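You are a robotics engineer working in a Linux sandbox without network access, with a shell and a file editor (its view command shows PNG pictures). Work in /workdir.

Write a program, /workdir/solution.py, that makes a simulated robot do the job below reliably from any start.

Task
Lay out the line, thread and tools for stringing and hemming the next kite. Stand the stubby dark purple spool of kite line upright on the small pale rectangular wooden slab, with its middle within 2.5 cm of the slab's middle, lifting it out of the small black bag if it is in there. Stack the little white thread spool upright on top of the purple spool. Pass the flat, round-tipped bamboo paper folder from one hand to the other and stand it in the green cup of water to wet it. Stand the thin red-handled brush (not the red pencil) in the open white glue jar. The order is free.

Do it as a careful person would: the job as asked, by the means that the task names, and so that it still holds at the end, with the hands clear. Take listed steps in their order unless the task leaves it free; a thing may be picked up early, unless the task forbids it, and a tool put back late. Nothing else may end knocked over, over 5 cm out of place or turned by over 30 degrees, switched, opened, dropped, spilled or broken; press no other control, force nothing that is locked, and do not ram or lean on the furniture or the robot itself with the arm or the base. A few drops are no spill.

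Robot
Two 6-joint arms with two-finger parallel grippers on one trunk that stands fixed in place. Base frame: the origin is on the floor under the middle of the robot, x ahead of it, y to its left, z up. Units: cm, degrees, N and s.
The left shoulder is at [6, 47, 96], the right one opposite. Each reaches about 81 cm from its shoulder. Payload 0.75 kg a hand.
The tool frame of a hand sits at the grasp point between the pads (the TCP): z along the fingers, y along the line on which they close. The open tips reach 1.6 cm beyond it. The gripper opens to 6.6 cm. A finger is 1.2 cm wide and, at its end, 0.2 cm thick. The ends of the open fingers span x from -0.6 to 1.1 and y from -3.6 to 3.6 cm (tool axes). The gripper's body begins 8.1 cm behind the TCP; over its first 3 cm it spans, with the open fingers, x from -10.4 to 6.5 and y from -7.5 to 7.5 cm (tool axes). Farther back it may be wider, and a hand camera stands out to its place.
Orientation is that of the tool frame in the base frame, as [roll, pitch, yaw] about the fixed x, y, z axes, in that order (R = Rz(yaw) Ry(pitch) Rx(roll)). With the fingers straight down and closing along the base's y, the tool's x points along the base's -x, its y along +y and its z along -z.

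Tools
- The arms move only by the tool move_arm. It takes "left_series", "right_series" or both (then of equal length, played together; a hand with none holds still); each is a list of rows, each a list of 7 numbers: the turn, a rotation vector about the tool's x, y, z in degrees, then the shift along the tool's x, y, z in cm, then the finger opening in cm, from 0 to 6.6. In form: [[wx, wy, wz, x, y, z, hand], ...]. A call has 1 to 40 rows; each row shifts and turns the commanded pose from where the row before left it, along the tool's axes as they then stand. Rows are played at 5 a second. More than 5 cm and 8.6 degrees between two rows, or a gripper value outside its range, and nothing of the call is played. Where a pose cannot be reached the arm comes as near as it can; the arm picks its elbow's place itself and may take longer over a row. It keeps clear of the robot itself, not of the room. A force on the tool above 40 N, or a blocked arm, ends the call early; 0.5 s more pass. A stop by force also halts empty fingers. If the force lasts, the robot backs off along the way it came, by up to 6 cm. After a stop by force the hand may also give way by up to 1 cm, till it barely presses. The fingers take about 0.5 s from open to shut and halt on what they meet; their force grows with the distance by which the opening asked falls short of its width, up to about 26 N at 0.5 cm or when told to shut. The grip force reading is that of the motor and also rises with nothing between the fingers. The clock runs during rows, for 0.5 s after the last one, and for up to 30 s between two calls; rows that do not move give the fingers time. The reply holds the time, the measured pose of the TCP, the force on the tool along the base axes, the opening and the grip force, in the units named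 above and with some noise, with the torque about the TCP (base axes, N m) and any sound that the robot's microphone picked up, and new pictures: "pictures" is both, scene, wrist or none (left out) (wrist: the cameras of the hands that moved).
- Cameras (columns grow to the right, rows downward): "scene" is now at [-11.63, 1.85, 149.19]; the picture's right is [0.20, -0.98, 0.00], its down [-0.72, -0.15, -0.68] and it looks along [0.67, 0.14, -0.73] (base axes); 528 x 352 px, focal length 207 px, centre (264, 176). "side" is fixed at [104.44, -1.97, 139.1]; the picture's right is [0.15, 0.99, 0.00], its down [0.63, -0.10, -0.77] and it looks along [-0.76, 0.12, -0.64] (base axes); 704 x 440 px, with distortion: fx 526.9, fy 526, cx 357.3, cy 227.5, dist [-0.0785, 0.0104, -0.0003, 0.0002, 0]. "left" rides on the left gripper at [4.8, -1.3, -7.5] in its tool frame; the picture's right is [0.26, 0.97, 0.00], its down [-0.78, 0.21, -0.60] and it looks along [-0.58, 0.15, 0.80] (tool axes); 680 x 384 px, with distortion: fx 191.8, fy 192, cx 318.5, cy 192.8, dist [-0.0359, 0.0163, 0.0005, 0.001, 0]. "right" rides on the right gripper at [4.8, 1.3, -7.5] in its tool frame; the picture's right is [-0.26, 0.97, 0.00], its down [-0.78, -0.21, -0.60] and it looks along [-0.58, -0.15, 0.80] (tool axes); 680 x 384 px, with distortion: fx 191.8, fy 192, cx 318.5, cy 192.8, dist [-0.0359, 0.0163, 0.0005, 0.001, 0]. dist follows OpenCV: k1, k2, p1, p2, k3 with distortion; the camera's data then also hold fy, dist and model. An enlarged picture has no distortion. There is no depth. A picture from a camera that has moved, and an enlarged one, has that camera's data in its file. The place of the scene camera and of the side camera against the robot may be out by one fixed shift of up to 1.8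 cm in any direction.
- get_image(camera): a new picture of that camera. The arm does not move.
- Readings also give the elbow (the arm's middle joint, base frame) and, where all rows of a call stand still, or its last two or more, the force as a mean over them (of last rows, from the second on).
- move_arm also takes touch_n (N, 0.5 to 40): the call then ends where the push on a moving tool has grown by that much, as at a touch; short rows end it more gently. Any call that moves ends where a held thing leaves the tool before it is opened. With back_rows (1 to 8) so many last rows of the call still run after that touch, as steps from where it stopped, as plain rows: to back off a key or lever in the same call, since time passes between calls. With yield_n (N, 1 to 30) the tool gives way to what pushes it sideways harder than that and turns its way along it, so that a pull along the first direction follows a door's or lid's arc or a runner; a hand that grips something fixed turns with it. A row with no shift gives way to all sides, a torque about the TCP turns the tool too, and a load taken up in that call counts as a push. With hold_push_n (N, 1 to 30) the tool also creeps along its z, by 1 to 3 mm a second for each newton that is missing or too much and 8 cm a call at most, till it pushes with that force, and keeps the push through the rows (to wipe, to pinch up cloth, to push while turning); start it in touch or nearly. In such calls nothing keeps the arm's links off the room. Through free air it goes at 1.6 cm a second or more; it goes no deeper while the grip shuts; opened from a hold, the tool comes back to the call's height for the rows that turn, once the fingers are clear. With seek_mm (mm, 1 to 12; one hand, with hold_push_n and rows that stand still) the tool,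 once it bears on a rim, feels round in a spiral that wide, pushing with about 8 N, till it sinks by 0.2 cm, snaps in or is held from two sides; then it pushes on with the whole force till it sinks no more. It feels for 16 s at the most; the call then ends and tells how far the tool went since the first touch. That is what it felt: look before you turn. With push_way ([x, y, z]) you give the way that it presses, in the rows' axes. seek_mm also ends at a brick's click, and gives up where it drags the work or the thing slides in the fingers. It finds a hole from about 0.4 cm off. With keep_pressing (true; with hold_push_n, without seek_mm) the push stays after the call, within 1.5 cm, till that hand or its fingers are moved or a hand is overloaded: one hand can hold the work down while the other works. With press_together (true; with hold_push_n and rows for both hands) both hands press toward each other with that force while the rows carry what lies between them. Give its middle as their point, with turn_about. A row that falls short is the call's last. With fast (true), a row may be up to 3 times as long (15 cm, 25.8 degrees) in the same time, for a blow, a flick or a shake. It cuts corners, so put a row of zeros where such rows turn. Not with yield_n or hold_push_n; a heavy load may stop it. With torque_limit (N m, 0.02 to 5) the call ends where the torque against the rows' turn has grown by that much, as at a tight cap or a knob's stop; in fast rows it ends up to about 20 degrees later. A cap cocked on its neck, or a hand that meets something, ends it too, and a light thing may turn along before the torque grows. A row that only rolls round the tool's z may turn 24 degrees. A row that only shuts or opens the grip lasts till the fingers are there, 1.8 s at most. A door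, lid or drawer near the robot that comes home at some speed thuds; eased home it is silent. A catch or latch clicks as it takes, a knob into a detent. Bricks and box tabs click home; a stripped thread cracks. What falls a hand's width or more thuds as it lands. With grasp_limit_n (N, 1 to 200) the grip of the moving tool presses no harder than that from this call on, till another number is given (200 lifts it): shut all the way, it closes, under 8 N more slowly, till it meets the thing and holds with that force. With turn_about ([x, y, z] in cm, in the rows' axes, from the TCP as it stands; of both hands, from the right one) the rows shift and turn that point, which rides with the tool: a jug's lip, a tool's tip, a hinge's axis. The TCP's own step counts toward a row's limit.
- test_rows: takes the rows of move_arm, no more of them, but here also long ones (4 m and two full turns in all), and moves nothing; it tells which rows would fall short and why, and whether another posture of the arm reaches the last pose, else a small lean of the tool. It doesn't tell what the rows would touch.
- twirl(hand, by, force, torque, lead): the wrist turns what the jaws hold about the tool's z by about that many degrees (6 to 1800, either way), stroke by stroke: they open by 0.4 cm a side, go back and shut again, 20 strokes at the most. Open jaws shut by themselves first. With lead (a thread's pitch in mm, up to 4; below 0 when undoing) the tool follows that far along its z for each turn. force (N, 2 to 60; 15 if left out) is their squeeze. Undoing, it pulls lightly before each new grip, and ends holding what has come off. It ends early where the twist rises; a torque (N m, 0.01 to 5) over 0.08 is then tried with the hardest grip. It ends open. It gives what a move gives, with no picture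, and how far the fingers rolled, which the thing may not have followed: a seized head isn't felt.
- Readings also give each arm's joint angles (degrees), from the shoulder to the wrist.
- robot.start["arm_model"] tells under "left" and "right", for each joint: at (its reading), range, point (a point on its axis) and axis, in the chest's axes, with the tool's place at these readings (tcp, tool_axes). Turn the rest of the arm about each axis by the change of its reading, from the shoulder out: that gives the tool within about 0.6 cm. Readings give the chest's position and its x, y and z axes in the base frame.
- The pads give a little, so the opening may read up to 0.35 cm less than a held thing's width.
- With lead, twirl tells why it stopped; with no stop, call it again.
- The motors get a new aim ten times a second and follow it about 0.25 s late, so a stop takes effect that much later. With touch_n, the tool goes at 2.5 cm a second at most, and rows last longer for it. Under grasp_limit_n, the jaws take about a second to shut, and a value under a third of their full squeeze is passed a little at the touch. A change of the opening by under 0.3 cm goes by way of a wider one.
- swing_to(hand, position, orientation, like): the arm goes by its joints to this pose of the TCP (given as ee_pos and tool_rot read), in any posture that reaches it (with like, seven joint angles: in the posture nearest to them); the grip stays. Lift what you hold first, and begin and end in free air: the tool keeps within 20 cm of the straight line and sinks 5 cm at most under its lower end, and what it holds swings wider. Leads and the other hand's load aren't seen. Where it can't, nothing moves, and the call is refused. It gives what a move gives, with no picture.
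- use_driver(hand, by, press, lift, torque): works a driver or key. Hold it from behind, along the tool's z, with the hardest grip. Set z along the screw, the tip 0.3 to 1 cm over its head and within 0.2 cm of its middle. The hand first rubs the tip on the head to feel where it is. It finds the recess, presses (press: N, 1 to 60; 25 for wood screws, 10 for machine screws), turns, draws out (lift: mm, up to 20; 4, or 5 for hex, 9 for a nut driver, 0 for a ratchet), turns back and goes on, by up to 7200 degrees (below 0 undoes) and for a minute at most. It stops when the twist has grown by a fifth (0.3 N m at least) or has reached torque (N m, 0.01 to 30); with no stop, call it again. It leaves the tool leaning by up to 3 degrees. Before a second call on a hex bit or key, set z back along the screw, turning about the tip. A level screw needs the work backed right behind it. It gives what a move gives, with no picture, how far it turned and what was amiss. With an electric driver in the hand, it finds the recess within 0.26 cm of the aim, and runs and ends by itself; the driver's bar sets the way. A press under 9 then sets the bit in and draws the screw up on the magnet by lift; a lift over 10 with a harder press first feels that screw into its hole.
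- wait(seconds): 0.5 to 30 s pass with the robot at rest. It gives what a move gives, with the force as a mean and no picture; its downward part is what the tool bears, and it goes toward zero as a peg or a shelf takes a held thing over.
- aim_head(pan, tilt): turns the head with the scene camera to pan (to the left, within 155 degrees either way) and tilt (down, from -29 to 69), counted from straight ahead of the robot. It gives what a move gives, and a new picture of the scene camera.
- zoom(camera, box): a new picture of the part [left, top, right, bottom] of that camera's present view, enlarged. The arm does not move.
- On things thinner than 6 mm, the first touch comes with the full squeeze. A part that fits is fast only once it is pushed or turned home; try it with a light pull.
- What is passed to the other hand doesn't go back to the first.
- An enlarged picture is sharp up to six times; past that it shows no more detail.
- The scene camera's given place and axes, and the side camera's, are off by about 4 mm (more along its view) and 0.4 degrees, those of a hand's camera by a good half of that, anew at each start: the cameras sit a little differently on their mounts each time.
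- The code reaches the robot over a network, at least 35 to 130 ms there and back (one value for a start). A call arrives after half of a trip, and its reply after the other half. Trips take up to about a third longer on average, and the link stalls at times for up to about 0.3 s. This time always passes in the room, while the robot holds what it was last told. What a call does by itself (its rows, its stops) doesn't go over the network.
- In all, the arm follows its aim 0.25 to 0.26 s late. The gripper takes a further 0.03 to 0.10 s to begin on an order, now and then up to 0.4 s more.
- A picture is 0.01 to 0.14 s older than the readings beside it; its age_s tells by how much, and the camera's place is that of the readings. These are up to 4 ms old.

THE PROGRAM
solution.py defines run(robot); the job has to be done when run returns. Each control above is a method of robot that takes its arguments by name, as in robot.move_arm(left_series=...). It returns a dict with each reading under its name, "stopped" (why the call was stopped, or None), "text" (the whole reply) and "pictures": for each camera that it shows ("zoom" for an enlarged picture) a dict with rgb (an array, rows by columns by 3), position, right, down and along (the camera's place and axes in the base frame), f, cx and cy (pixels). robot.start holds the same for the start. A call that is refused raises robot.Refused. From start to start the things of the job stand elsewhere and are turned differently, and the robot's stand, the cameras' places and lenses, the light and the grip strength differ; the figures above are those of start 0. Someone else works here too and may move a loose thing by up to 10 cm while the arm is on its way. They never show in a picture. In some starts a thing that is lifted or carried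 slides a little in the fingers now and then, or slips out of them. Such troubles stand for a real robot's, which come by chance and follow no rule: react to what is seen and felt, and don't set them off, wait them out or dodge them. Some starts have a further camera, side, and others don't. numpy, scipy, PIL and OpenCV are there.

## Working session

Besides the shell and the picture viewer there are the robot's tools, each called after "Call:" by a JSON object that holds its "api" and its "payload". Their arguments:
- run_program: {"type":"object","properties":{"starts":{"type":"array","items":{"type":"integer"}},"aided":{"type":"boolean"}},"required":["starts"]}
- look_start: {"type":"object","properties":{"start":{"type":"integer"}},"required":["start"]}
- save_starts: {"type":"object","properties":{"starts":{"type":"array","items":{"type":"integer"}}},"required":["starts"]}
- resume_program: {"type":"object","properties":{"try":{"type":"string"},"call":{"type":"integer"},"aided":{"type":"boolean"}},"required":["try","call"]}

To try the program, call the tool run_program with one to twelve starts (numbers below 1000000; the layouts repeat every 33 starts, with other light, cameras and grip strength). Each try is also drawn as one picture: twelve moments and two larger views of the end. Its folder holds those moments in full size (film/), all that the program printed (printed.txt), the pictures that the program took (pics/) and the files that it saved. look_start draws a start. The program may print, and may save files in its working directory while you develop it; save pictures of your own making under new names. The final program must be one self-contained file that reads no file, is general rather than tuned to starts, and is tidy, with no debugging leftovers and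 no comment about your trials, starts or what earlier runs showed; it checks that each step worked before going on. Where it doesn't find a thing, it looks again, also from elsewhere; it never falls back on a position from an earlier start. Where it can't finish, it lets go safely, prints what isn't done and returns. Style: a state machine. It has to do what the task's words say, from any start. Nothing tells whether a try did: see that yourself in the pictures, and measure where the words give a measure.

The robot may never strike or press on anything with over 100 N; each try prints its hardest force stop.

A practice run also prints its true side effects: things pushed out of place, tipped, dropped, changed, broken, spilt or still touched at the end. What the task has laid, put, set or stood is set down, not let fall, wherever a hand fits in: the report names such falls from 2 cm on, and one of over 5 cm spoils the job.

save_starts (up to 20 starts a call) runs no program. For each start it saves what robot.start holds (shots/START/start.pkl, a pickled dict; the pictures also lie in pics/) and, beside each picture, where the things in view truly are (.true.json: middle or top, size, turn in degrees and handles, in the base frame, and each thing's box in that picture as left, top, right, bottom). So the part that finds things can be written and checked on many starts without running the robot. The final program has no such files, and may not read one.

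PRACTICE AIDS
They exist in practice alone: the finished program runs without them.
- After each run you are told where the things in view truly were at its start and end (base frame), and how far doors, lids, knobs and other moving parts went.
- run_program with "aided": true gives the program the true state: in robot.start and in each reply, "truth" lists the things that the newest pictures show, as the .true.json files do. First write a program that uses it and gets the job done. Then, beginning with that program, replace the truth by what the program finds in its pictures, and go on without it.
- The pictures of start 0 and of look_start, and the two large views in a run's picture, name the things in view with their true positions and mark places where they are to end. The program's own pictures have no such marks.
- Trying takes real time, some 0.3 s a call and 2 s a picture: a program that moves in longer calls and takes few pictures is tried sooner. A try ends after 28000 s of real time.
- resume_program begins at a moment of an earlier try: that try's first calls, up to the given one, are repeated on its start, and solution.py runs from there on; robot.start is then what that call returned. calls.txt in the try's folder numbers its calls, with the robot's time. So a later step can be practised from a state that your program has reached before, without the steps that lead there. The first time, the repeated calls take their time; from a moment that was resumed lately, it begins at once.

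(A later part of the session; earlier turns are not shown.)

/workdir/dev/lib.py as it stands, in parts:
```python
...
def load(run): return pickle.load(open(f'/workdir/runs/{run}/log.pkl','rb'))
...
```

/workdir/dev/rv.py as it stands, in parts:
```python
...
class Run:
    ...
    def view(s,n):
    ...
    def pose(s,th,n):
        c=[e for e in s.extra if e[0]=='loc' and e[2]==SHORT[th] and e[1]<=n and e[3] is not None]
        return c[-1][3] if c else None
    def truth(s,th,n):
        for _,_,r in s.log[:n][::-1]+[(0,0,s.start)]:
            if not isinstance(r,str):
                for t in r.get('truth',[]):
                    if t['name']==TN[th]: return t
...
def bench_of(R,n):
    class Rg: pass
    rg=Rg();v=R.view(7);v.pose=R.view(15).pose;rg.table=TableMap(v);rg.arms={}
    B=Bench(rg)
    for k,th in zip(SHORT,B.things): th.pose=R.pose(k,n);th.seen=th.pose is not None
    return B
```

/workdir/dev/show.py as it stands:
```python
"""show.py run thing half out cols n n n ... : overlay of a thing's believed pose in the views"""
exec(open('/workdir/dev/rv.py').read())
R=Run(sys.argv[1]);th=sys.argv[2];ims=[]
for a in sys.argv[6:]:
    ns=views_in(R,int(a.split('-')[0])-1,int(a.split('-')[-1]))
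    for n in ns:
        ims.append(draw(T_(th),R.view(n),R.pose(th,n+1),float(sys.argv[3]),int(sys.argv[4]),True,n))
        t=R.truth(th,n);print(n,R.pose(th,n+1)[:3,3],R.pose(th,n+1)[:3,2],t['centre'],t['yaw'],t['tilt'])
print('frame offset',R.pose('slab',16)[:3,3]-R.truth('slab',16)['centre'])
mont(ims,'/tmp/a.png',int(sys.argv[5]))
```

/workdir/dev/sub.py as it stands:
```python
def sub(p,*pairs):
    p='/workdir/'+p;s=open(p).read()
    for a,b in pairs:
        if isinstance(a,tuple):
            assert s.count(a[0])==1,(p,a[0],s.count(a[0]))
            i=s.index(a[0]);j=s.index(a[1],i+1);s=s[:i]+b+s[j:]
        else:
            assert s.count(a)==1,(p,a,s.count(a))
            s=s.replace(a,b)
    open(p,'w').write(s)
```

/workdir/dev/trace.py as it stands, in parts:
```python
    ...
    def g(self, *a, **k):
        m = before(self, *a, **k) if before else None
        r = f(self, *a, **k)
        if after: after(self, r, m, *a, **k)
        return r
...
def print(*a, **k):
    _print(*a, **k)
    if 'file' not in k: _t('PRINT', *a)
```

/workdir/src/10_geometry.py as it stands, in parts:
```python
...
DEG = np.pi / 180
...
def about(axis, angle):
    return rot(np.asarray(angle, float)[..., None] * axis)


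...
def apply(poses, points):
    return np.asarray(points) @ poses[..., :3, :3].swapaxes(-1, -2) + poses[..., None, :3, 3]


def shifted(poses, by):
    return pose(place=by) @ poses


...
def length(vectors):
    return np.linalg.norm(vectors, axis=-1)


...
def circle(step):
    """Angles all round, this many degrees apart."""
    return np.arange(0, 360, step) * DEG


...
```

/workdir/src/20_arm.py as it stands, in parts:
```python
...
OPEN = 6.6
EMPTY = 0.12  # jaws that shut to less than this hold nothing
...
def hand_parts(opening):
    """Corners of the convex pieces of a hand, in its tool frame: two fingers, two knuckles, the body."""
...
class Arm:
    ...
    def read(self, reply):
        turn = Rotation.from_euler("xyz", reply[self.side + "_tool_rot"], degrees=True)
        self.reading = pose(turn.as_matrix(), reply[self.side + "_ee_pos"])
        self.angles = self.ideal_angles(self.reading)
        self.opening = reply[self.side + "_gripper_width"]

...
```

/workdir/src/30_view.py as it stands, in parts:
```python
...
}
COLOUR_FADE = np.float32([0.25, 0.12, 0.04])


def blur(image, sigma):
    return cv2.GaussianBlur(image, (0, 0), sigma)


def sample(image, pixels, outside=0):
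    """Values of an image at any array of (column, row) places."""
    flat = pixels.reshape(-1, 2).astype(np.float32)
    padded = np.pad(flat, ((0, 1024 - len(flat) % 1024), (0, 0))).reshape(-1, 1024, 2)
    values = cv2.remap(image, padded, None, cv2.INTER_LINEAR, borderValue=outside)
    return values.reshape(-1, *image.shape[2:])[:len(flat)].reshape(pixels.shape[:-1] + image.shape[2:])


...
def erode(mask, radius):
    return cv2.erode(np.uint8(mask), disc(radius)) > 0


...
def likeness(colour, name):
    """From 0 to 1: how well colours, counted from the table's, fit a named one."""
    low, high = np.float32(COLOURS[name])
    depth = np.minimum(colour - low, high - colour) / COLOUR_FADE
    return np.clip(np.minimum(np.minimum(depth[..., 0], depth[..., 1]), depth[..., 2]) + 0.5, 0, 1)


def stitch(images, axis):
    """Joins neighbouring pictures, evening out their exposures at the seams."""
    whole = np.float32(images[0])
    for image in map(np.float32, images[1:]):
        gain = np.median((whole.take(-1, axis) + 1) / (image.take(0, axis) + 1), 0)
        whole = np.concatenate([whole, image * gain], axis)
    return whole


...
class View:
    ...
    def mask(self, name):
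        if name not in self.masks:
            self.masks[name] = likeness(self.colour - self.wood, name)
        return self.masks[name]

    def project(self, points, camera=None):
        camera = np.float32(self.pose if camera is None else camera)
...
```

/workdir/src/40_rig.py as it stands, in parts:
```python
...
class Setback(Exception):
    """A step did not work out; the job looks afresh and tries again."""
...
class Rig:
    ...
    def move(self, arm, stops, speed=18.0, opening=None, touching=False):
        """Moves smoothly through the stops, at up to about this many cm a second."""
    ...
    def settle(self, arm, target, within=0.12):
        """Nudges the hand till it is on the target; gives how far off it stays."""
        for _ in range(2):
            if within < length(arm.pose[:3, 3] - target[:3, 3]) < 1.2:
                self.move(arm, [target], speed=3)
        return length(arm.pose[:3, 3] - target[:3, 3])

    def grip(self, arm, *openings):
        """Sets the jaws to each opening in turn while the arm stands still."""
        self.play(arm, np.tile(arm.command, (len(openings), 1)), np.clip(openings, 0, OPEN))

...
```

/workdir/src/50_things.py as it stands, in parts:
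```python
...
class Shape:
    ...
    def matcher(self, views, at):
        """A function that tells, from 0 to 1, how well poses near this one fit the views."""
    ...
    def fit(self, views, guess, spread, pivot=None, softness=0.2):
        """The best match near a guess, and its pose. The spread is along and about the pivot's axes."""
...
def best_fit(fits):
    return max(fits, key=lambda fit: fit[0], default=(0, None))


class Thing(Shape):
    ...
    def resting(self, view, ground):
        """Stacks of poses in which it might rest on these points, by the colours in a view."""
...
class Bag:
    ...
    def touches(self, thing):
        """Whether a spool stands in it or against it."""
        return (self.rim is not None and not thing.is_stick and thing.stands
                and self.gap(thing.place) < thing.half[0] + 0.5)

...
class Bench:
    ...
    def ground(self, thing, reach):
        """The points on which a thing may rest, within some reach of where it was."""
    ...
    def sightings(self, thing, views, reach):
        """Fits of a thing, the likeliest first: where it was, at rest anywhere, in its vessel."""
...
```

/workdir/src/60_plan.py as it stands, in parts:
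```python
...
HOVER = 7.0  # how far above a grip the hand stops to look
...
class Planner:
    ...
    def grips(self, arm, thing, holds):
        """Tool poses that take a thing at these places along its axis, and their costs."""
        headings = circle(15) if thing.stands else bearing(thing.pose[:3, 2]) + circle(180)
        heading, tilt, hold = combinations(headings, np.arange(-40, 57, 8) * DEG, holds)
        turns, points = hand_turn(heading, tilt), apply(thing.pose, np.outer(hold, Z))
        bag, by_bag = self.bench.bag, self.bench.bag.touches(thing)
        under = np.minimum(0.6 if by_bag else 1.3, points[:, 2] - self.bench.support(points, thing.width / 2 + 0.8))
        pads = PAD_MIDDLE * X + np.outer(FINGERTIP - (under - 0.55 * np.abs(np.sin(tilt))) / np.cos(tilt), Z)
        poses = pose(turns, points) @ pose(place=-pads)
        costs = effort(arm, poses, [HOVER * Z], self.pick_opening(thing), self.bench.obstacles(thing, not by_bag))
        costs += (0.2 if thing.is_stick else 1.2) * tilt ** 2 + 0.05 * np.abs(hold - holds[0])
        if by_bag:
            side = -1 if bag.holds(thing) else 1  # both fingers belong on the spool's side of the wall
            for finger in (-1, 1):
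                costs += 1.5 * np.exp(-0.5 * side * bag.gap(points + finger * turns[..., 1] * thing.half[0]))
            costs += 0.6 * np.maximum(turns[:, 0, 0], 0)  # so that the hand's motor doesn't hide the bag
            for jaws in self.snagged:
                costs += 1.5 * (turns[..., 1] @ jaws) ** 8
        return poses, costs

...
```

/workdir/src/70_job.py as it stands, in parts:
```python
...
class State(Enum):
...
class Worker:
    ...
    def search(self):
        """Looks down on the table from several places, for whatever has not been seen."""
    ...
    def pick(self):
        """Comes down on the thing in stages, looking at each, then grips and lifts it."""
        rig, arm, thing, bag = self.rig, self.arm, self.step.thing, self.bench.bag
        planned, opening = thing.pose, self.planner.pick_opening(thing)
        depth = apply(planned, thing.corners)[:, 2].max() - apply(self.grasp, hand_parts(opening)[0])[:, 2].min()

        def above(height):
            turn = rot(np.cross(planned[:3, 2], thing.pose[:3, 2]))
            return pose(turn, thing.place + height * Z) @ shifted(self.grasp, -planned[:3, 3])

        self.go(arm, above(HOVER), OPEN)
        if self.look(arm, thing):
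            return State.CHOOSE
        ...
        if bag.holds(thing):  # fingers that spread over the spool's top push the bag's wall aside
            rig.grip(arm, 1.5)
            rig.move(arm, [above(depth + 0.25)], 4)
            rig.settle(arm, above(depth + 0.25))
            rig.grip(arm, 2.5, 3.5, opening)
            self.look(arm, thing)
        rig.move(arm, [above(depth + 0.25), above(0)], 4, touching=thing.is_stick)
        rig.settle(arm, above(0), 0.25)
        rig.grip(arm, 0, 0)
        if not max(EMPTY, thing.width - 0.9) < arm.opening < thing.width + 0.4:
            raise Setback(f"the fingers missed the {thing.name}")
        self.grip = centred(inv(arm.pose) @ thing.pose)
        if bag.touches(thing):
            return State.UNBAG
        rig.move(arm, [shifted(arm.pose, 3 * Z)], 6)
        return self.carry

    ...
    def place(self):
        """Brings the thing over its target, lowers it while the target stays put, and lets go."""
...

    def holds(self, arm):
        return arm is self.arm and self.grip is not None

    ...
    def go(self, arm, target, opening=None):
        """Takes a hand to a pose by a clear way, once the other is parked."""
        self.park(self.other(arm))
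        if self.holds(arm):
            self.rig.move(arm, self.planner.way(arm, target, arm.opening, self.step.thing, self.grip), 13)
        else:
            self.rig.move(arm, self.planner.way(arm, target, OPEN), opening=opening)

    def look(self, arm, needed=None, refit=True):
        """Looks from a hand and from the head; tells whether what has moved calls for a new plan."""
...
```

View /tmp/a.png

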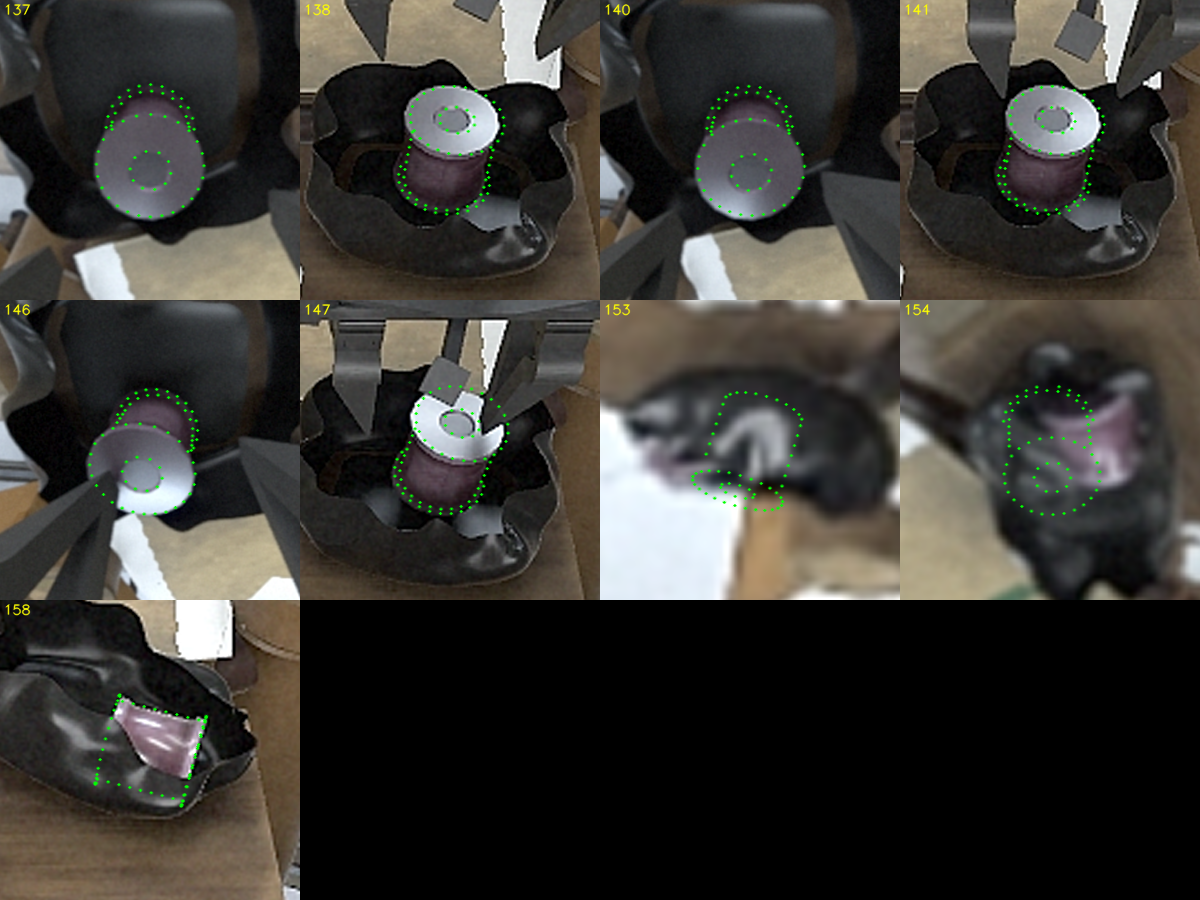

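```bash
cd /workdir && awk '/== PICK paper/{p=1} /== PICK purple/{p=0} p' runs/014_start284/trace.txt | grep -vE "loc (slab|cup|glue|white|brush|purple)|  bag|42.00 -37" | cut -c1-150 | head -64;  grep -B22 -m1 "== PICK paper" runs/014_start284/trace.txt | grep -E "paper|learn"| cut -c1-150
```

```text
 52 == PICK paper folder right cpu 54
 53   move right 1 [ 34.69 -29.72  80.57] tilt 16 head 165 err [ 0.05 -0.06  0.17] slack 30 
 54   learn right [-0.03 -0.08  0.09 -0.12  0.07  0.05] res 0.07 sd 0.22
 55   loc paper folder True 0.87 [ 32.77 -29.21  72.13] ax[-0.96  0.27  0.00] d0.12
 56   move right 1 [ 34.80 -29.77  75.45] tilt 16 head 164 err [-0.03  0.16  0.09] slack 28 
 57   learn right [ 0.06  0.06 -0.01 -0.00  0.20 -0.03] res 0.39 sd 0.37
 58   loc paper folder False 0.33  
 58 PRINT Setback: the paper folder is no longer in sight
 58 == RECOVER paper folder right cpu 57
 59   grip right 4.3
 60   move right 1 [ 36.77 -30.03  82.24] tilt 16 head 165 err [-0.11 -0.09 -0.29] slack 29 
 60 == SURVEY paper folder right cpu 57
 62   learn left [ 0.00  0.02 -0.01 -0.02 -0.01 -0.00] res 0.03 sd 0.10
 63   learn right [ 0.02  0.01 -0.03 -0.04 -0.02  0.03] res 0.05 sd 0.22
 67   loc paper folder False 0.51  
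 67 == CHOOSE paper folder right cpu 74
 67 == SEARCH paper folder right cpu 74
 68   move left 1 [46.00 24.00 96.00] tilt 0 head -110 err [-0.21  0.26  0.02] slack 47 
 69   learn left [ 0.00  0.05 -0.01  0.07  0.08  0.08] res 0.02 sd 0.10
 69   loc paper folder True 0.77 [ 36.70 -33.36  72.13] ax[-0.98  0.21  0.00] d5.71
 70   move left 1 [40.00 12.00 95.00] tilt 5 head 0 err [-0.14  0.08 -0.12] slack 39 
 71   learn left [ 0.02 -0.02  0.03 -0.04  0.03 -0.00] res 0.03 sd 0.07
 72   move left 1 [ 38.00  42.00 100.00] tilt 20 head -75 err [-0.10  0.12  0.28] slack 54 
 73   move right 1 [38.00 -8.00 94.00] tilt 5 head 0 err [-0.07 -0.01 -0.21] slack 32 
 74   learn right [ 0.04 -0.02  0.04  0.02  0.07 -0.05] res 0.06 sd 0.14
 75   move right 1 [ 54.00 -18.00  94.00] tilt 5 head 60 err [-0.02 -0.07 -0.14] slack 17 
 76   learn right [-0.01  0.01 -0.03 -0.06  0.01 -0.01] res 0.09 sd 0.24
 76 == CHOOSE paper folder right cpu 79
 76   plan paper folder right 2.65 tilt 0 head -12 hold -4.3
 76 == PICK paper folder right cpu 79
 77   move right 1 [ 40.91 -34.24  80.40] tilt 0 head -12 err [-0.08 -0.06 -0.06] slack 30 
 78   learn right [ 0.04  0.01 -0.03  0.04  0.02 -0.09] res 0.50 sd 0.48
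 79   loc paper folder True 0.68 [ 36.60 -32.87  72.61] ax[-0.97  0.22  0.03] d0.69
 80   move right 1 [ 40.82 -33.84  75.62] tilt 2 head -13 err [0.16 0.17 0.18] slack 25 
 81   learn right [ 0.04  0.05 -0.03  0.05 -0.03 -0.05] res 0.42 sd 0.47
 82   loc paper folder True 0.65 [ 36.55 -32.78  72.61] ax[-0.98  0.21  0.03] d0.11
 83   move right 2 [ 40.78 -33.69  73.76] tilt 2 head -12 err [-0.04  0.07  0.09] slack 22 
 84   grip right 0.0
 84 PRINT Setback: the fingers missed the paper folder
 84 == RECOVER paper folder right cpu 83
 85   grip right 4.3
 86   move right 1 [ 41.00 -33.60  80.86] tilt 2 head -12 err [ 0.08 -0.03 -0.16] slack 33 
 86 == SURVEY paper folder right cpu 83
 88   learn left [ 0.01 -0.02  0.00  0.01 -0.04 -0.07] res 0.01 sd 0.10
 89   learn right [-0.02 -0.01 -0.03 -0.03  0.03  0.01] res 0.02 sd 0.22
 93   loc paper folder True 0.56 [ 36.84 -33.11  72.22] ax[-0.97  0.23  0.03] d0.59
 93 == CHOOSE paper folder right cpu 103
 93   plan paper folder right 2.73 tilt 0 head -14 hold -4.3
 93 == PICK paper folder right cpu 104
 94   move right 1 [ 41.01 -34.11  80.40] tilt 0 head -14 err [0.13 0.08 0.05] slack 31 
 95   learn right [ 0.01 -0.02  0.02  0.00 -0.07 -0.03] res 0.36 sd 0.48
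 96   loc paper folder True 0.75 [ 36.79 -33.03  72.22] ax[-0.97  0.23  0.03] d0.09
 97   move right 1 [ 40.97 -34.03  75.66] tilt 0 head -13 err [0.18 0.03 0.18] slack 23 
 98   learn right [-0.00  0.03 -0.03  0.02 -0.01 -0.02] res 0.44 sd 0.46
 99   loc paper folder True 0.54 [ 36.45 -32.80  72.80] ax[-0.97  0.22  0.05] d0.71
100   move right 2 [ 40.66 -33.76  73.90] tilt 1 head -13 err [0.14 0.01 0.15] slack 21 
101   grip right 0.0
101 PRINT Setback: the fingers missed the paper folder
101 == RECOVER paper folder right cpu 106
102   grip right 4.3
103   move right 1 [ 40.94 -33.71  81.00] tilt 1 head -13 err [-0.02 -0.01  0.01] slack 32 
103 == SURVEY paper folder right cpu 106
105   learn left [-0.01  0.01 -0.01  0.00  0.01 -0.04] res 0.03 sd 0.10
106   learn right [-0.01 -0.01 -0.00 -0.06 -0.01  0.06] res 0.01 sd 0.22
 47   learn left [ 0.04  0.01 -0.01 -0.07 -0.06 -0.07] res 0.04 sd 0.10
 48   learn right [ 0.02 -0.02 -0.07  0.03  0.08  0.03] res 0.10 sd 0.22
 52   loc paper folder True 0.66 [ 32.66 -29.16  72.13] ax[-0.96  0.27  0.00] d0.10
 52   plan paper folder right 2.71 tilt 16 head 165 hold -2.1
 52 == PICK paper folder right cpu 54
```

```bash
cd /workdir && awk '/== PICK paper/{p=1} /== PICK purple/{p=0} p' runs/014_start287/trace.txt | grep -vE "loc (slab|cup|glue|white|brush|purple)|  bag|42.00 -37|learn" | cut -c1-160 | head -50; grep "==" runs/014_start287/trace.txt | head -8
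```

```text
 50 == PICK paper folder right cpu 57
 51   move right 1 [ 30.93 -19.13  80.42] tilt 8 head 26 err [-0.02 -0.02  0.14] slack 38 
 53   loc paper folder True 0.67 [ 27.79 -20.64  72.13] ax[-0.90 -0.43  0.00] d0.00
 54   move right 1 [ 30.94 -19.14  75.27] tilt 8 head 25 err [-0.03 -0.10 -0.00] slack 30 
 56   loc paper folder True 0.70 [ 27.75 -20.63  72.13] ax[-0.90 -0.43  0.00] d0.04
 57   move right 2 [ 30.89 -19.11  73.42] tilt 8 head 26 err [-0.10 -0.09 -0.07] slack 28 
 58   grip right 2.08
 59   move right 1 [ 30.93 -19.09  76.35] tilt 8 head 26 err [-0.15 -0.21 -0.26] slack 32 HELD [-0.78  0.04  2.70] 0/0
 59 == HAND_OVER paper folder right cpu 59
 61 PRINT Setback: the paper folder has slipped out
 61 == RECOVER paper folder right cpu 60
 62 STOP stopped in row 1 (right hand): the held thing left the tool; the commanded pose is now the measured one
 62 PRINT Setback: the right arm was stopped: stopped in row 1 (right hand): the held thing left the tool; the commanded pose is now the measured one
 62 == RECOVER paper folder right cpu 60
 63   grip right 0.0
 64   grip right 4.3
 65   move right 1 [ 31.68 -18.87  83.04] tilt 8 head 26 err [0.15 0.10 0.47] slack 44 
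 66 == SURVEY paper folder right cpu 60
 73   loc paper folder True 0.66 [ 27.89 -20.66  72.13] ax[-0.90 -0.43  0.00] d0.14
 73 == CHOOSE paper folder right cpu 85
 73   plan paper folder right 2.62 tilt 0 head 26 hold -4.3
 73 == PICK paper folder right cpu 85
 74   move right 1 [ 31.77 -18.80  80.40] tilt 0 head 26 err [-0.11 -0.05 -0.15] slack 29 
 76   loc paper folder True 0.66 [ 27.88 -20.65  72.13] ax[-0.90 -0.43  0.00] d0.01
 77   move right 1 [ 31.76 -18.80  75.26] tilt 0 head 26 err [-0.08 -0.05 -0.02] slack 21 
 79   loc paper folder True 0.65 [ 27.84 -20.65  72.13] ax[-0.90 -0.43  0.00] d0.04
 80   move right 2 [ 31.72 -18.80  73.40] tilt 0 head 26 err [-0.01  0.08  0.14] slack 19 
 81   grip right 2.08
 82   move right 1 [ 31.70 -18.71  76.45] tilt 0 head 26 err [-0.04 -0.12 -0.23] slack 23 HELD [-0.13 -0.13  0.03] 0/0
 82 == HAND_OVER paper folder right cpu 88
 84   refit 0.58 [ 0.02  0.01 -0.13  0.09  0.67  0.09] w 2.08 HELD [-0.16 -0.12  0.05] 1/1
 85 STOP stopped in row 14 (right hand): the held thing left the tool; the commanded pose is now the measured one
 85 PRINT Setback: the right arm was stopped: stopped in row 14 (right hand): the held thing left the tool; the commanded pose is now the measured one
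 85 == RECOVER paper folder right cpu 89
 86   grip right 0.0
 87   grip right 4.3
 88   move right 1 [ 35.28 -20.51  83.14] tilt 34 head -37 err [0.34 0.41 0.65] slack 41 
 89 == SURVEY paper folder right cpu 89
 96   loc paper folder True 0.76 [ 29.22 -15.67  72.13] ax[-0.94  0.35  0.00] d5.17
 96 == CHOOSE paper folder right cpu 102
 96   plan paper folder right 2.57 tilt 0 head -20 hold -3.3
 96 == PICK paper folder right cpu 103
 97   move right 1 [ 32.31 -16.82  80.40] tilt 0 head -20 err [-0.04  0.15 -0.03] slack 31 
 99   loc paper folder True 0.81 [ 29.15 -15.67  72.13] ax[-0.94  0.35  0.00] d0.07
100   move right 1 [ 32.24 -16.82  75.26] tilt 0 head -20 err [-0.10  0.01  0.04] slack 24 
102   loc paper folder True 0.79 [ 29.19 -15.64  72.13] ax[-0.94  0.35  0.00] d0.05
103   move right 2 [ 32.29 -16.79  73.40] tilt 0 head -20 err [0.12 0.06 0.02] slack 21 
104   grip right 2.08
105   move right 1 [ 32.49 -16.66  76.38] tilt 0 head -20 err [-0.05 -0.06 -0.19] slack 25 HELD [-0.24 -0.13 -0.06] 0/0
105 == HAND_OVER paper folder right cpu 104
  0 == START None None cpu 1
  9 == SURVEY None None cpu 5
 15 == SEARCH None None cpu 30
 24 == CHOOSE None None cpu 31
 24 == PICK brush left cpu 31
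 34 == PLACE brush left cpu 32
 43 == SURVEY brush left cpu 33
 50 == CHOOSE brush left cpu 56
```

```bash
cd /workdir && python3 dev/show.py 014_start284 folder 11 300 4 63 67 78-82 98-99; awk '$1>105 && $1<135' runs/014_start284/trace.txt | grep -vE "loc (slab|cup|glue|white|brush|purple)|  bag|42.00 -37" | cut -c1-150 | head -30
```

```text
63 [ 32.77 -29.21  72.13] [-0.96  0.27  0.00] [38.3, -32.3, 72.1] -13.0 0
67 [ 32.77 -29.21  72.13] [-0.96  0.27  0.00] [38.3, -32.3, 72.1] -13.0 0
78 [ 36.60 -32.87  72.61] [-0.97  0.22  0.03] [38.3, -32.3, 72.1] -13.0 0
79 [ 36.60 -32.87  72.61] [-0.97  0.22  0.03] [38.3, -32.3, 72.1] -13.0 0
81 [ 36.55 -32.78  72.61] [-0.98  0.21  0.03] [38.3, -32.3, 72.1] -13.0 0
82 [ 36.55 -32.78  72.61] [-0.98  0.21  0.03] [38.3, -32.3, 72.1] -13.0 0
98 [ 36.45 -32.80  72.80] [-0.97  0.22  0.05] [38.3, -32.4, 72.1] -13.0 0
99 [ 36.45 -32.80  72.80] [-0.97  0.22  0.05] [38.3, -32.4, 72.1] -13.0 0
frame offset [-1.36 -0.79  0.05]
106   learn right [-0.01 -0.01 -0.00 -0.06 -0.01  0.06] res 0.01 sd 0.22
110   loc paper folder False 0.51  
110 == CHOOSE paper folder right cpu 128
110 == SEARCH paper folder right cpu 128
111   move left 1 [46.00 24.00 96.00] tilt 0 head -110 err [-0.05 -0.07 -0.03] slack 47 
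112   learn left [-0.01 -0.01 -0.01  0.01  0.03  0.05] res 0.02 sd 0.10
112   loc paper folder True 0.77 [ 36.95 -32.09  72.80] ax[-0.95  0.31  0.05] d0.87
113   move left 1 [40.00 12.00 95.00] tilt 5 head 0 err [-0.00  0.05 -0.09] slack 39 
114   learn left [-0.00  0.00  0.00  0.04  0.01 -0.01] res 0.01 sd 0.07
115   move left 1 [ 38.00  42.00 100.00] tilt 20 head -75 err [-0.07  0.10  0.11] slack 54 
116   move right 1 [38.00 -8.00 94.00] tilt 5 head 0 err [-0.03  0.01 -0.12] slack 32 
117   learn right [ 0.01 -0.03  0.05 -0.04  0.05 -0.01] res 0.06 sd 0.14
118   move right 1 [ 54.00 -18.00  94.00] tilt 5 head 60 err [-0.03 -0.06 -0.06] slack 17 
119   learn right [ 0.00 -0.00 -0.00 -0.04 -0.02  0.02] res 0.08 sd 0.24
119 == CHOOSE paper folder right cpu 128
119   plan paper folder right 2.77 tilt 0 head -18 hold -3.3
119 == PICK paper folder right cpu 129
120   move right 1 [ 40.09 -33.11  80.40] tilt 0 head -18 err [ 0.13 -0.00  0.13] slack 30 
121   learn right [-0.01 -0.00 -0.03  0.04  0.03 -0.14] res 0.50 sd 0.40
122   loc paper folder True 0.84 [ 36.46 -32.77  72.80] ax[-0.97  0.24  0.05] d0.84
122 == CHOOSE paper folder right cpu 130
122   plan paper folder right 2.77 tilt 8 head -14 hold -4.4
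122 == PICK paper folder right cpu 130
123   move right 1 [ 40.74 -33.84  80.42] tilt 8 head -14 err [-0.01  0.05  0.10] slack 39 
124   learn right [ 0.02 -0.02  0.00  0.00 -0.06 -0.04] res 0.39 sd 0.45
125   loc paper folder True 0.88 [ 36.46 -32.85  72.80] ax[-0.97  0.24  0.05] d0.08
126   move right 1 [ 40.75 -33.89  76.39] tilt 8 head -14 err [ 0.10 -0.01  0.19] slack 33 
127   learn right [-0.00  0.02 -0.01  0.01 -0.03 -0.03] res 0.44 sd 0.44
128   loc paper folder True 0.75 [ 36.45 -32.82  72.80] ax[-0.97  0.23  0.05] d0.03
129   move right 2 [ 40.75 -33.83  73.42] tilt 8 head -13 err [ 0.14 -0.02  0.09] slack 29 
```

View /tmp/a.png

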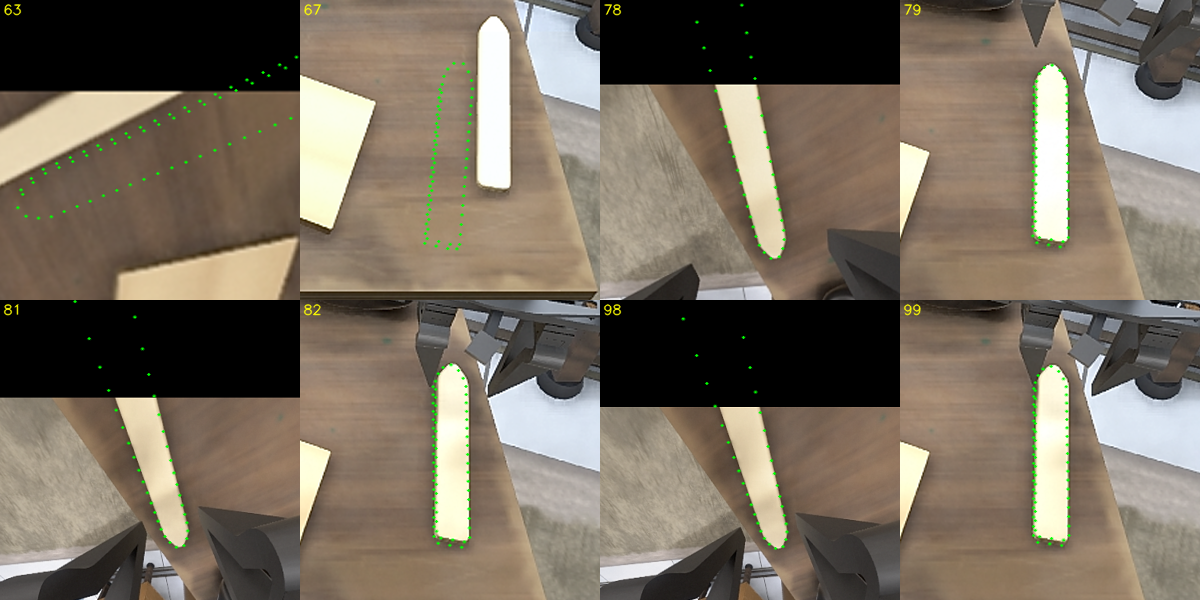

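```bash
cd /workdir && cat > /tmp/z.py <<'EOF'
import glob,re,numpy as np
Z=[];S=[]
for f in sorted(glob.glob('/workdir/runs/01[0-4]*/trace.txt')):
    L=open(f).read().split('\n')
    for i,l in enumerate(L):
        if '== UNBAG' in l:
            m=re.search(r'HELD \[(.*?)\]',L[i+1])
            if m: Z.append((np.array(m[1].split(),float),f.split('/')[-2]))
        if re.search(r'grip \w+ 1\.[45]',l) and any('PICK purple' in x for x in L[i-10:i]):
            nx=[x for x in L[i:i+8] if 'loc purple' in x or 'move' in x]
            d=[x for x in nx if 'loc purple' in x]
            e=re.search(r'err \[(.*?)\]',nx[0])[1].split()[2]
            S.append((float(d[0].split(' d')[-1]),float(e),f.split('/')[-2][-3:]))
A=np.array([z for z,_ in Z]);print(len(A),A.mean(0).round(2),A.std(0).round(2),np.sort(A[:,2]).round(2)[[0,1,2,3,-4,-3,-2,-1]])
print(sorted(S)[::-1][:12],len(S))
EOF
python3 /tmp/z.py; python3 - <<'EOF'
import json,glob
for s in (2,9,10,21,23,25,7,6):
  for f in glob.glob(f'/workdir/shots/{s}/**/*scene.true.json',recursive=True)[:1]:
    T=json.load(open(f));T=T if isinstance(T,list) else T.get('things',T)
    print(s,[(t['centre'],t.get('size')) for t in T if 'bag' in t['name']])
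EOF
```

```text
2 []
9 [([55.6, -18.1, 73.5], None)]
10 [([52.9, -23.3, 73.7], None)]
21 [([55.5, -22.8, 73.4], None)]
23 [([53.0, -18.9, 73.4], None)]
25 [([55.8, -23.1, 73.7], None)]
7 []
6 []Traceback (most recent call last):
  File "/tmp/z.py", line 13, in <module>
    S.append((float(d[0].split(' d')[-1]),float(e),f.split('/')[-2][-3:]))
                    ~^^^
IndexError: list index out of range
```

```bash
cd /workdir && sed -i "s/^            S.append(/            if d and ' d' in d[0]: S.append(/" /tmp/z.py && python3 /tmp/z.py
```

```text
44 [-0.13 -0.03  0.02] [0.19 0.09 0.08] [-0.11 -0.06 -0.06 -0.05  0.17  0.18  0.27  0.33]
[(1.05, -0.01, '287'), (0.6, -0.09, '284'), (0.57, -0.05, '230'), (0.45, -0.1, '271'), (0.19, -0.16, '279'), (0.18, 0.0, '227'), (0.18, -0.38, '273'), (0.13, 0.04, '272'), (0.13, -0.16, '225'), (0.12, -0.23, '221'), (0.1, 0.19, '264'), (0.1, -0.07, '288')] 26
```

```bash
cd /workdir && cat > /tmp/z2.py <<'EOF'
import glob,re,collections,numpy as np
D=collections.defaultdict(list)
for f in sorted(glob.glob('/workdir/runs/01[0-4]*/trace.txt')+glob.glob('/workdir/runs/00[89]*/trace.txt')):
    st=''
    L=open(f).read().split('\n')
    for i,l in enumerate(L):
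        if ' == ' in l: st=l.split()[2:4]
        if st[0]=='PICK' and re.search(r'move \w+ 2 ',l) and any('grip' in x for x in L[i+1:i+4]) and ' == ' not in L[i-1]:
            e=np.array(re.search(r'err \[(.*?)\]',l)[1].split(),float)
            D[st[1]].append((e[2],round(np.hypot(*e[:2]),2),f.split('/')[-2][-3:]))
for k,v in D.items(): v.sort();print(k,len(v),[(float(a),float(b),c) for a,b,c in v[:2]+v[-6:]])
EOF
python3 /tmp/z2.py
```

```text
paper 48 [(-0.1, 0.07, '224'), (-0.07, 0.1, '268'), (0.15, 0.22, '226'), (0.17, 0.16, '113'), (0.18, 0.14, '201'), (0.19, 0.15, '109'), (0.2, 0.4, '111'), (0.29, 0.27, '106')]
purple 81 [(-0.31, 0.06, '103'), (-0.25, 0.17, '143'), (0.21, 0.09, '225'), (0.21, 0.18, '282'), (0.23, 0.27, '273'), (0.31, 0.28, '280'), (1.04, 0.45, '139'), (2.7, 1.24, '287')]
brush 49 [(-0.09, 0.07, '106'), (-0.08, 0.15, '266'), (0.12, 0.09, '227'), (0.15, 0.2, '272'), (0.18, 0.18, '284'), (0.22, 0.24, '101'), (0.24, 0.17, '119'), (0.29, 0.49, '103')]
white 42 [(-0.28, 0.35, '119'), (-0.14, 0.24, '286'), (0.18, 0.23, '230'), (0.2, 0.6, '109'), (0.22, 0.18, '282'), (0.24, 0.13, '268'), (0.34, 0.21, '225'), (0.39, 0.32, '271')]
```

```bash
cd /workdir && cat > /tmp/e.py <<'EOF'
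exec(open('dev/sub.py').read())
sub('src/70_job.py',(('        depth = apply(planned, thing.corners)','        rig.grip(arm, 0, 0)\n        if not max(EMPTY'),'''        tips = apply(self.grasp, hand_parts(opening)[0])[:, 2].min()

        def above(height):
            veer = about(Z, np.cross(planned[:3, 2], thing.pose[:3, 2])[2])
            return pose(veer, [*thing.place[:2], planned[2, 3] + height]) @ shifted(self.grasp, -planned[:3, 3])

        def over_top(gap):
            return above(max(0, apply(thing.pose, thing.corners)[:, 2].max() + gap - tips))

        self.go(arm, above(HOVER), OPEN)
        if self.look(arm, thing):
            return State.CHOOSE
        rig.move(arm, [over_top(2.5 if bag.touches(thing) else 1.2)], 8, opening)
        if self.look(arm, thing):
            return State.CHOOSE
        self.step.tries += 1
        gap = 0.3
        if bag.holds(thing):  # fingers that spread over the spool's top push the bag's wall aside
            rig.grip(arm, 1.5)
            rig.move(arm, [over_top(0.55)], 4)
            rig.settle(arm, over_top(0.55))
            rig.grip(arm, 2.5, 3.5, opening)
            gap = 1.1 if self.look(arm, thing) else 0.55
        rig.move(arm, [over_top(gap), over_top(-1.2)], 4, touching=thing.is_stick)
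        if (arm.pose - over_top(-1.2))[2, 3] > 0.6:
            rig.move(arm, [shifted(arm.pose, 3 * Z)], 6)
            raise Setback(f"a finger could not get down beside the {thing.name}")
        if not thing.is_stick:
            rig.move(arm, [above(0)], 4)
        rig.settle(arm, above(0), 0.25)
'''))
sub('src/50_things.py',(('        """Whether a spool stands in it or against it."""','    def holds(self'),'''        """Whether a spool is in it or against it."""
        return self.rim is not None and not thing.is_stick and self.gap(thing.place) < thing.half[0] + 0.5

'''))
sub('src/60_plan.py',("            for jaws in self.snagged:","            costs[(np.abs(tilt) > 25 * DEG) & (bag.holds(thing) and not thing.stands)] = np.inf\n            for jaws in self.snagged:"))
sub('src/40_rig.py',('''till it is on the target; gives how far off it stays."""''','''till it is on the target."""'''),('''speed=3)
        return length(arm.pose[:3, 3] - target[:3, 3])
''','''speed=3)
'''))
sub('src/30_view.py',('''self.masks[name] = likeness(self.colour - self.wood, name)
''','''self.masks[name] = likeness(self.colour - self.wood, name)
            if name == "pale":  # strong light can burn it out to white
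                self.masks[name] = np.maximum(self.masks[name], BW * blur(np.float32(self.rgb[..., 1] > BURNT), 0.8))
'''),('COLOUR_FADE = np.float32([0.25, 0.12, 0.04])\n','COLOUR_FADE = np.float32([0.25, 0.12, 0.04])\nBURNT = 248\nimport os; BW=float(os.environ.get("BW",0.7))\n'),
('whole = np.concatenate([whole, image * gain], axis)','whole = np.concatenate([whole, np.maximum(image * gain, image * (image > BURNT))], axis)'))
EOF
python3 /tmp/e.py; cat > dev/tfalse.py <<'EOF'
"""lying search for the folder and slab, true and false scores"""
exec(open('/workdir/dev/rv.py').read())
from multiprocessing import Pool
def surveys(R): return [n for n in sorted(R.vinfo) if n>7 and R.vinfo[n][5][1]>800]
def job(d):
    R=Run(d.split('/')[-1]);out=[]
    S=surveys(R);B=bench_of(R,16);th=B.folder
    for n in [S[0],S[-1]]+([67,110] if '284' in d else []):
        V=[R.view(k) for k in (n,n-5,n-4)];t=R.truth('folder',n);th.pose=None
        m,at=best_fit(B.sightings(th,V,np.inf))
        c=np.array(t['centre'])-R.truth('slab',16)['centre']+B.slab.place
        out.append((t['centre'][2]<76,round(m,2),'%s/%d'%(R.name[-3:],n),bool(at is not None and length(at[:3,3]-c)<1.5)))
    return out
cv2.setNumThreads(1)
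rows=sorted(sum(Pool(2).map(job,sorted(sum([glob.glob('/workdir/runs/'+a) for a in sys.argv[1:]],[]))),[]))
print('lying',*['%.2f@%s%s'%(r[1],r[2],'' if r[3] else '!') for r in rows if r[0]])
print('false',*['%.2f@%s'%r[1:3] for r in rows if not r[0]])
EOF
for b in 0 0.7; do BW=$b OMP_NUM_THREADS=1 python3 dev/tfalse.py '014_start28[2478]' 013_start279 012_start22[167] 012_start203; done
```

```text
lying 0.46@284/67! 0.47@284/110! 0.47@288/15! 0.66@221/15 0.66@287/15 0.69@284/15 0.78@226/15 0.79@227/15 0.84@203/15 0.86@279/15 0.89@282/15
false 0.45@284/222 0.46@227/355 0.46@279/151 0.47@287/158 0.48@221/154 0.48@288/159 0.49@282/192 0.50@203/220 0.50@226/150
lying 0.46@284/67! 0.47@288/15! 0.66@221/15 0.66@287/15 0.76@284/110 0.76@284/15 0.79@227/15 0.81@226/15 0.84@203/15 0.86@279/15 0.89@282/15
false 0.45@284/222 0.46@227/355 0.46@279/151 0.47@287/158 0.48@221/154 0.48@288/159 0.49@282/192 0.50@203/220 0.51@226/150
```

```bash
cd /workdir && cat > /tmp/v.py <<'EOF'
exec(open('/workdir/dev/rv.py').read())
ims=[]
for r,n in (('014_start284',67),('014_start288',15),('012_start221',15),('014_start287',15)):
    R=Run(r);v=R.view(n);c=np.array(R.truth('folder',n)['centre'])-R.truth('slab',16)['centre']+R.pose('slab',16)[:3,3]
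    p=v.project(c[None]);print(r,p,v.rgb.shape,sample(v.rgb,p),sample(v.colour,p)-v.wood,sample(v.mask('pale'),p),sample(v.clear,p))
    im=np.uint8(np.clip(v.rgb,0,255))[...,::-1].copy();B=bench_of(R,16);T=B.rig.table
    for q in v.project(T.points[T.top&~erode(T.top,1)]): cv2.circle(im,tuple(np.int32(q).tolist()),2,(0,255,0),-1)
    im[v.clear<.5]//=2
    ims.append(cv2.resize(im,(600,400),interpolation=cv2.INTER_AREA))
cv2.imwrite('/tmp/a.png',np.vstack([np.hstack(ims[:2]),np.hstack(ims[2:])]))
EOF
python3 /tmp/v.py
```

```text
014_start284 [[ 883.84  396.80]] (704, 1056, 3) [[ 254.31  255.00  254.84]] [[ 0.86 -0.39 -0.00]] [ 0.70] [ 1.00]
014_start288 [[ 917.98  485.13]] (704, 1056, 3) [[ 248.25  222.00  172.04]] [[ 1.00 -0.17  0.07]] [ 1.00] [ 1.00]
012_start221 [[ 784.06  484.79]] (704, 1056, 3) [[ 176.63  156.49  113.91]] [[ 0.87 -0.12  0.07]] [ 1.00] [ 1.00]
014_start287 [[ 777.64  475.96]] (704, 1056, 3) [[ 231.76  212.22  166.41]] [[ 0.96 -0.14  0.06]] [ 1.00] [ 1.00]
```

View /tmp/a.png

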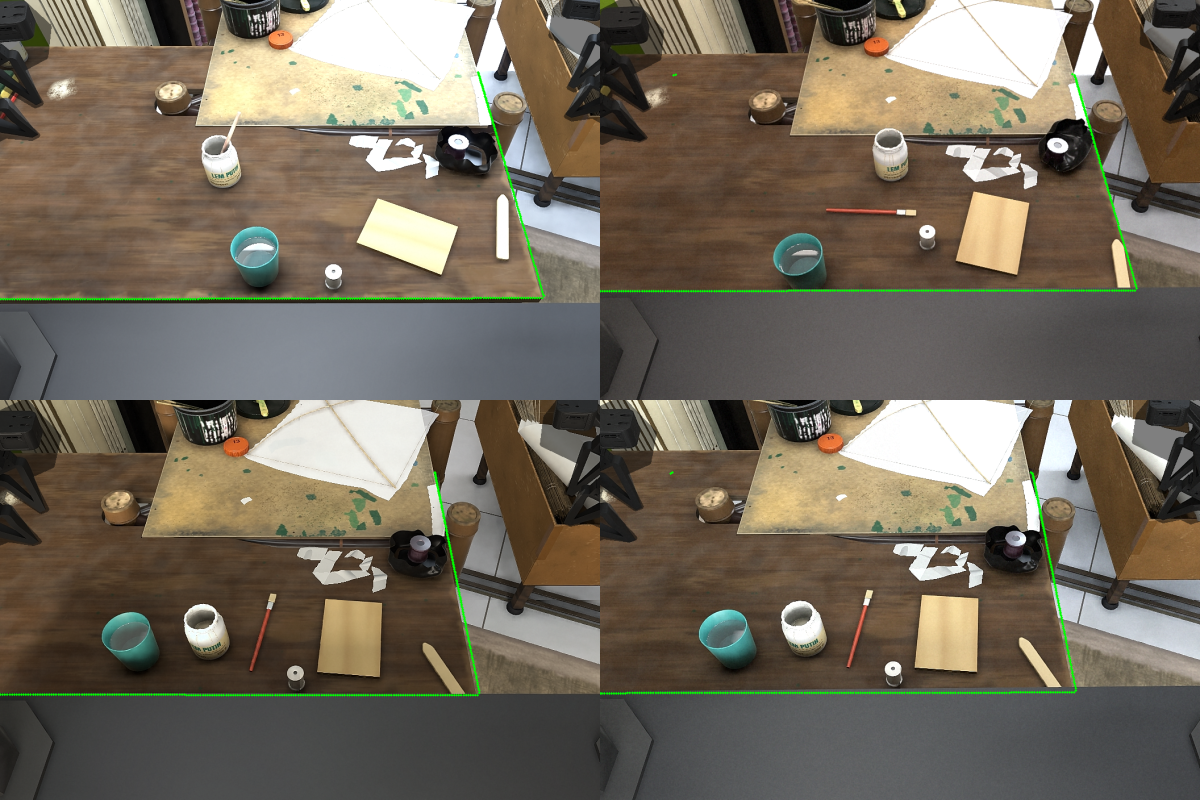

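```bash
cd /workdir && grep -E "==|loc paper" runs/014_start288/trace.txt | head -22 | cut -c1-100; cat > /tmp/v.py <<'EOF'
exec(open('/workdir/dev/rv.py').read())
for r,n,m in (('014_start284',67,70),('014_start288',15,62)):
    R=Run(r);V=[R.view(k) for k in (n,n-5,n-4)];B=bench_of(R,16);th=B.folder
    s,at=th.fit(V,R.pose('folder',m),th.sliding);print(r,s,at[:3,3],[round(float(th.matcher([v],at)(at)),2) for v in V],[round(float(th.matcher([v],at)(at,.25)),2) for v in V],[round(th.fit([v],at,th.sliding)[0],2) for v in V])
    for v in (V[0],V[2]):
      trials=[]
      for poses in filter(len,th.resting(v,B.ground(th,np.inf))):
        sc=th.matcher([v],poses[len(poses)//2])(poses,.25);trials+=[(sc[i],poses[i]) for i in np.argsort(-sc)[:60]]
      trials.sort(key=lambda e:-e[0]);g=[]
      for i,(s,t) in enumerate(trials):
        if len(g)<8 and all(length((t-u)[:3,2:].T).sum()>1.3 for u in g): g.append(t);print('  ',i,round(float(s),2),t[:2,3],end='')
      print('\n  true',[(i,round(float(s),2)) for i,(s,t) in enumerate(trials) if length((t-at)[:3,3])<1][:1])
EOF
python3 /tmp/v.py
```

```text
  0 == START None None cpu 1
  9 == SURVEY None None cpu 5
 15   loc paper folder False 0.47  
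 15 == SEARCH None None cpu 29
 17   loc paper folder True 0.75 [ 26.71 -34.25  72.13] ax[-1.00  0.09  0.00] 
 24 == CHOOSE None None cpu 34
 24 == PICK brush left cpu 35
 34 == PLACE brush left cpu 36
 43 == SURVEY brush left cpu 38
 50   loc paper folder False 0.52  
 50 == CHOOSE brush left cpu 58
 50 == SEARCH brush left cpu 58
 52   loc paper folder True 0.76 [ 26.62 -34.30  72.13] ax[-1.00  0.09  0.00] d0.10
 59 == CHOOSE brush left cpu 59
 59 == PICK paper folder right cpu 60
 62   loc paper folder True 0.64 [ 26.55 -34.19  72.13] ax[-0.99  0.11  0.00] d0.13
 65   loc paper folder True 0.62 [ 26.54 -34.14  72.13] ax[-0.99  0.10  0.00] d0.05
 69 == HAND_OVER paper folder right cpu 62
 82 == PLACE paper folder left cpu 65
 92 == SURVEY paper folder left cpu 66
 99   loc paper folder True 0.83 [28.26 20.65 78.62] ax[0.55 0.00 0.84] d1.38
 99 == CHOOSE paper folder left cpu 71
014_start284 0.784259720477113 [ 36.90 -33.07  72.13] [0.75, 0.37, 0.79] [0.75, 0.41, 0.79] [0.75, 0.37, 0.8]
   0 0.69 [ 34.00 -14.40]   1 0.67 [ 64.40  12.80]   2 0.67 [ 34.00 -14.80]   17 0.61 [ 64.40  10.40]   18 0.61 [ 64.40  12.40]   27 0.6 [ 64.40   7.60]   47 0.58 [ 64.40 -26.40]   48 0.58 [ 35.60 -15.20]
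  true [(49, 0.58)]
   0 0.74 [ 64.40  16.40]   5 0.74 [ 64.40  14.80]   11 0.72 [ 64.40  13.20]   12 0.71 [ 64.40  18.00]   17 0.69 [ 64.40  19.60]   27 0.68 [ 64.40  16.00]   28 0.68 [ 77.60  28.00]   37 0.68 [ 64.40  13.60]
  true [(509, 0.59)]
014_start288 0.5300004747867743 [ 26.63 -34.22  72.13] [0.51, 0.0, 0.26] [0.54, 0.0, 0.26] [0.51, 0.0, 0.29]
   0 0.65 [ 62.00  22.00]   2 0.63 [ 62.00  17.60]   4 0.62 [ 62.00  18.40]   8 0.62 [ 62.00  20.40]   20 0.58 [ 62.00  16.80]   25 0.57 [ 62.00  22.00]   28 0.57 [ 62.00  16.00]   32 0.56 [ 62.00  20.00]
  true []
   0 0.69 [ 79.20  28.40]   2 0.69 [ 74.80  28.40]   3 0.69 [ 61.60  14.40]   17 0.68 [ 78.00  28.40]   23 0.68 [ 61.60  16.00]   62 0.67 [ 73.20  28.40]   66 0.67 [ 79.60  28.40]   67 0.67 [ 76.40  28.40]
  true []
```

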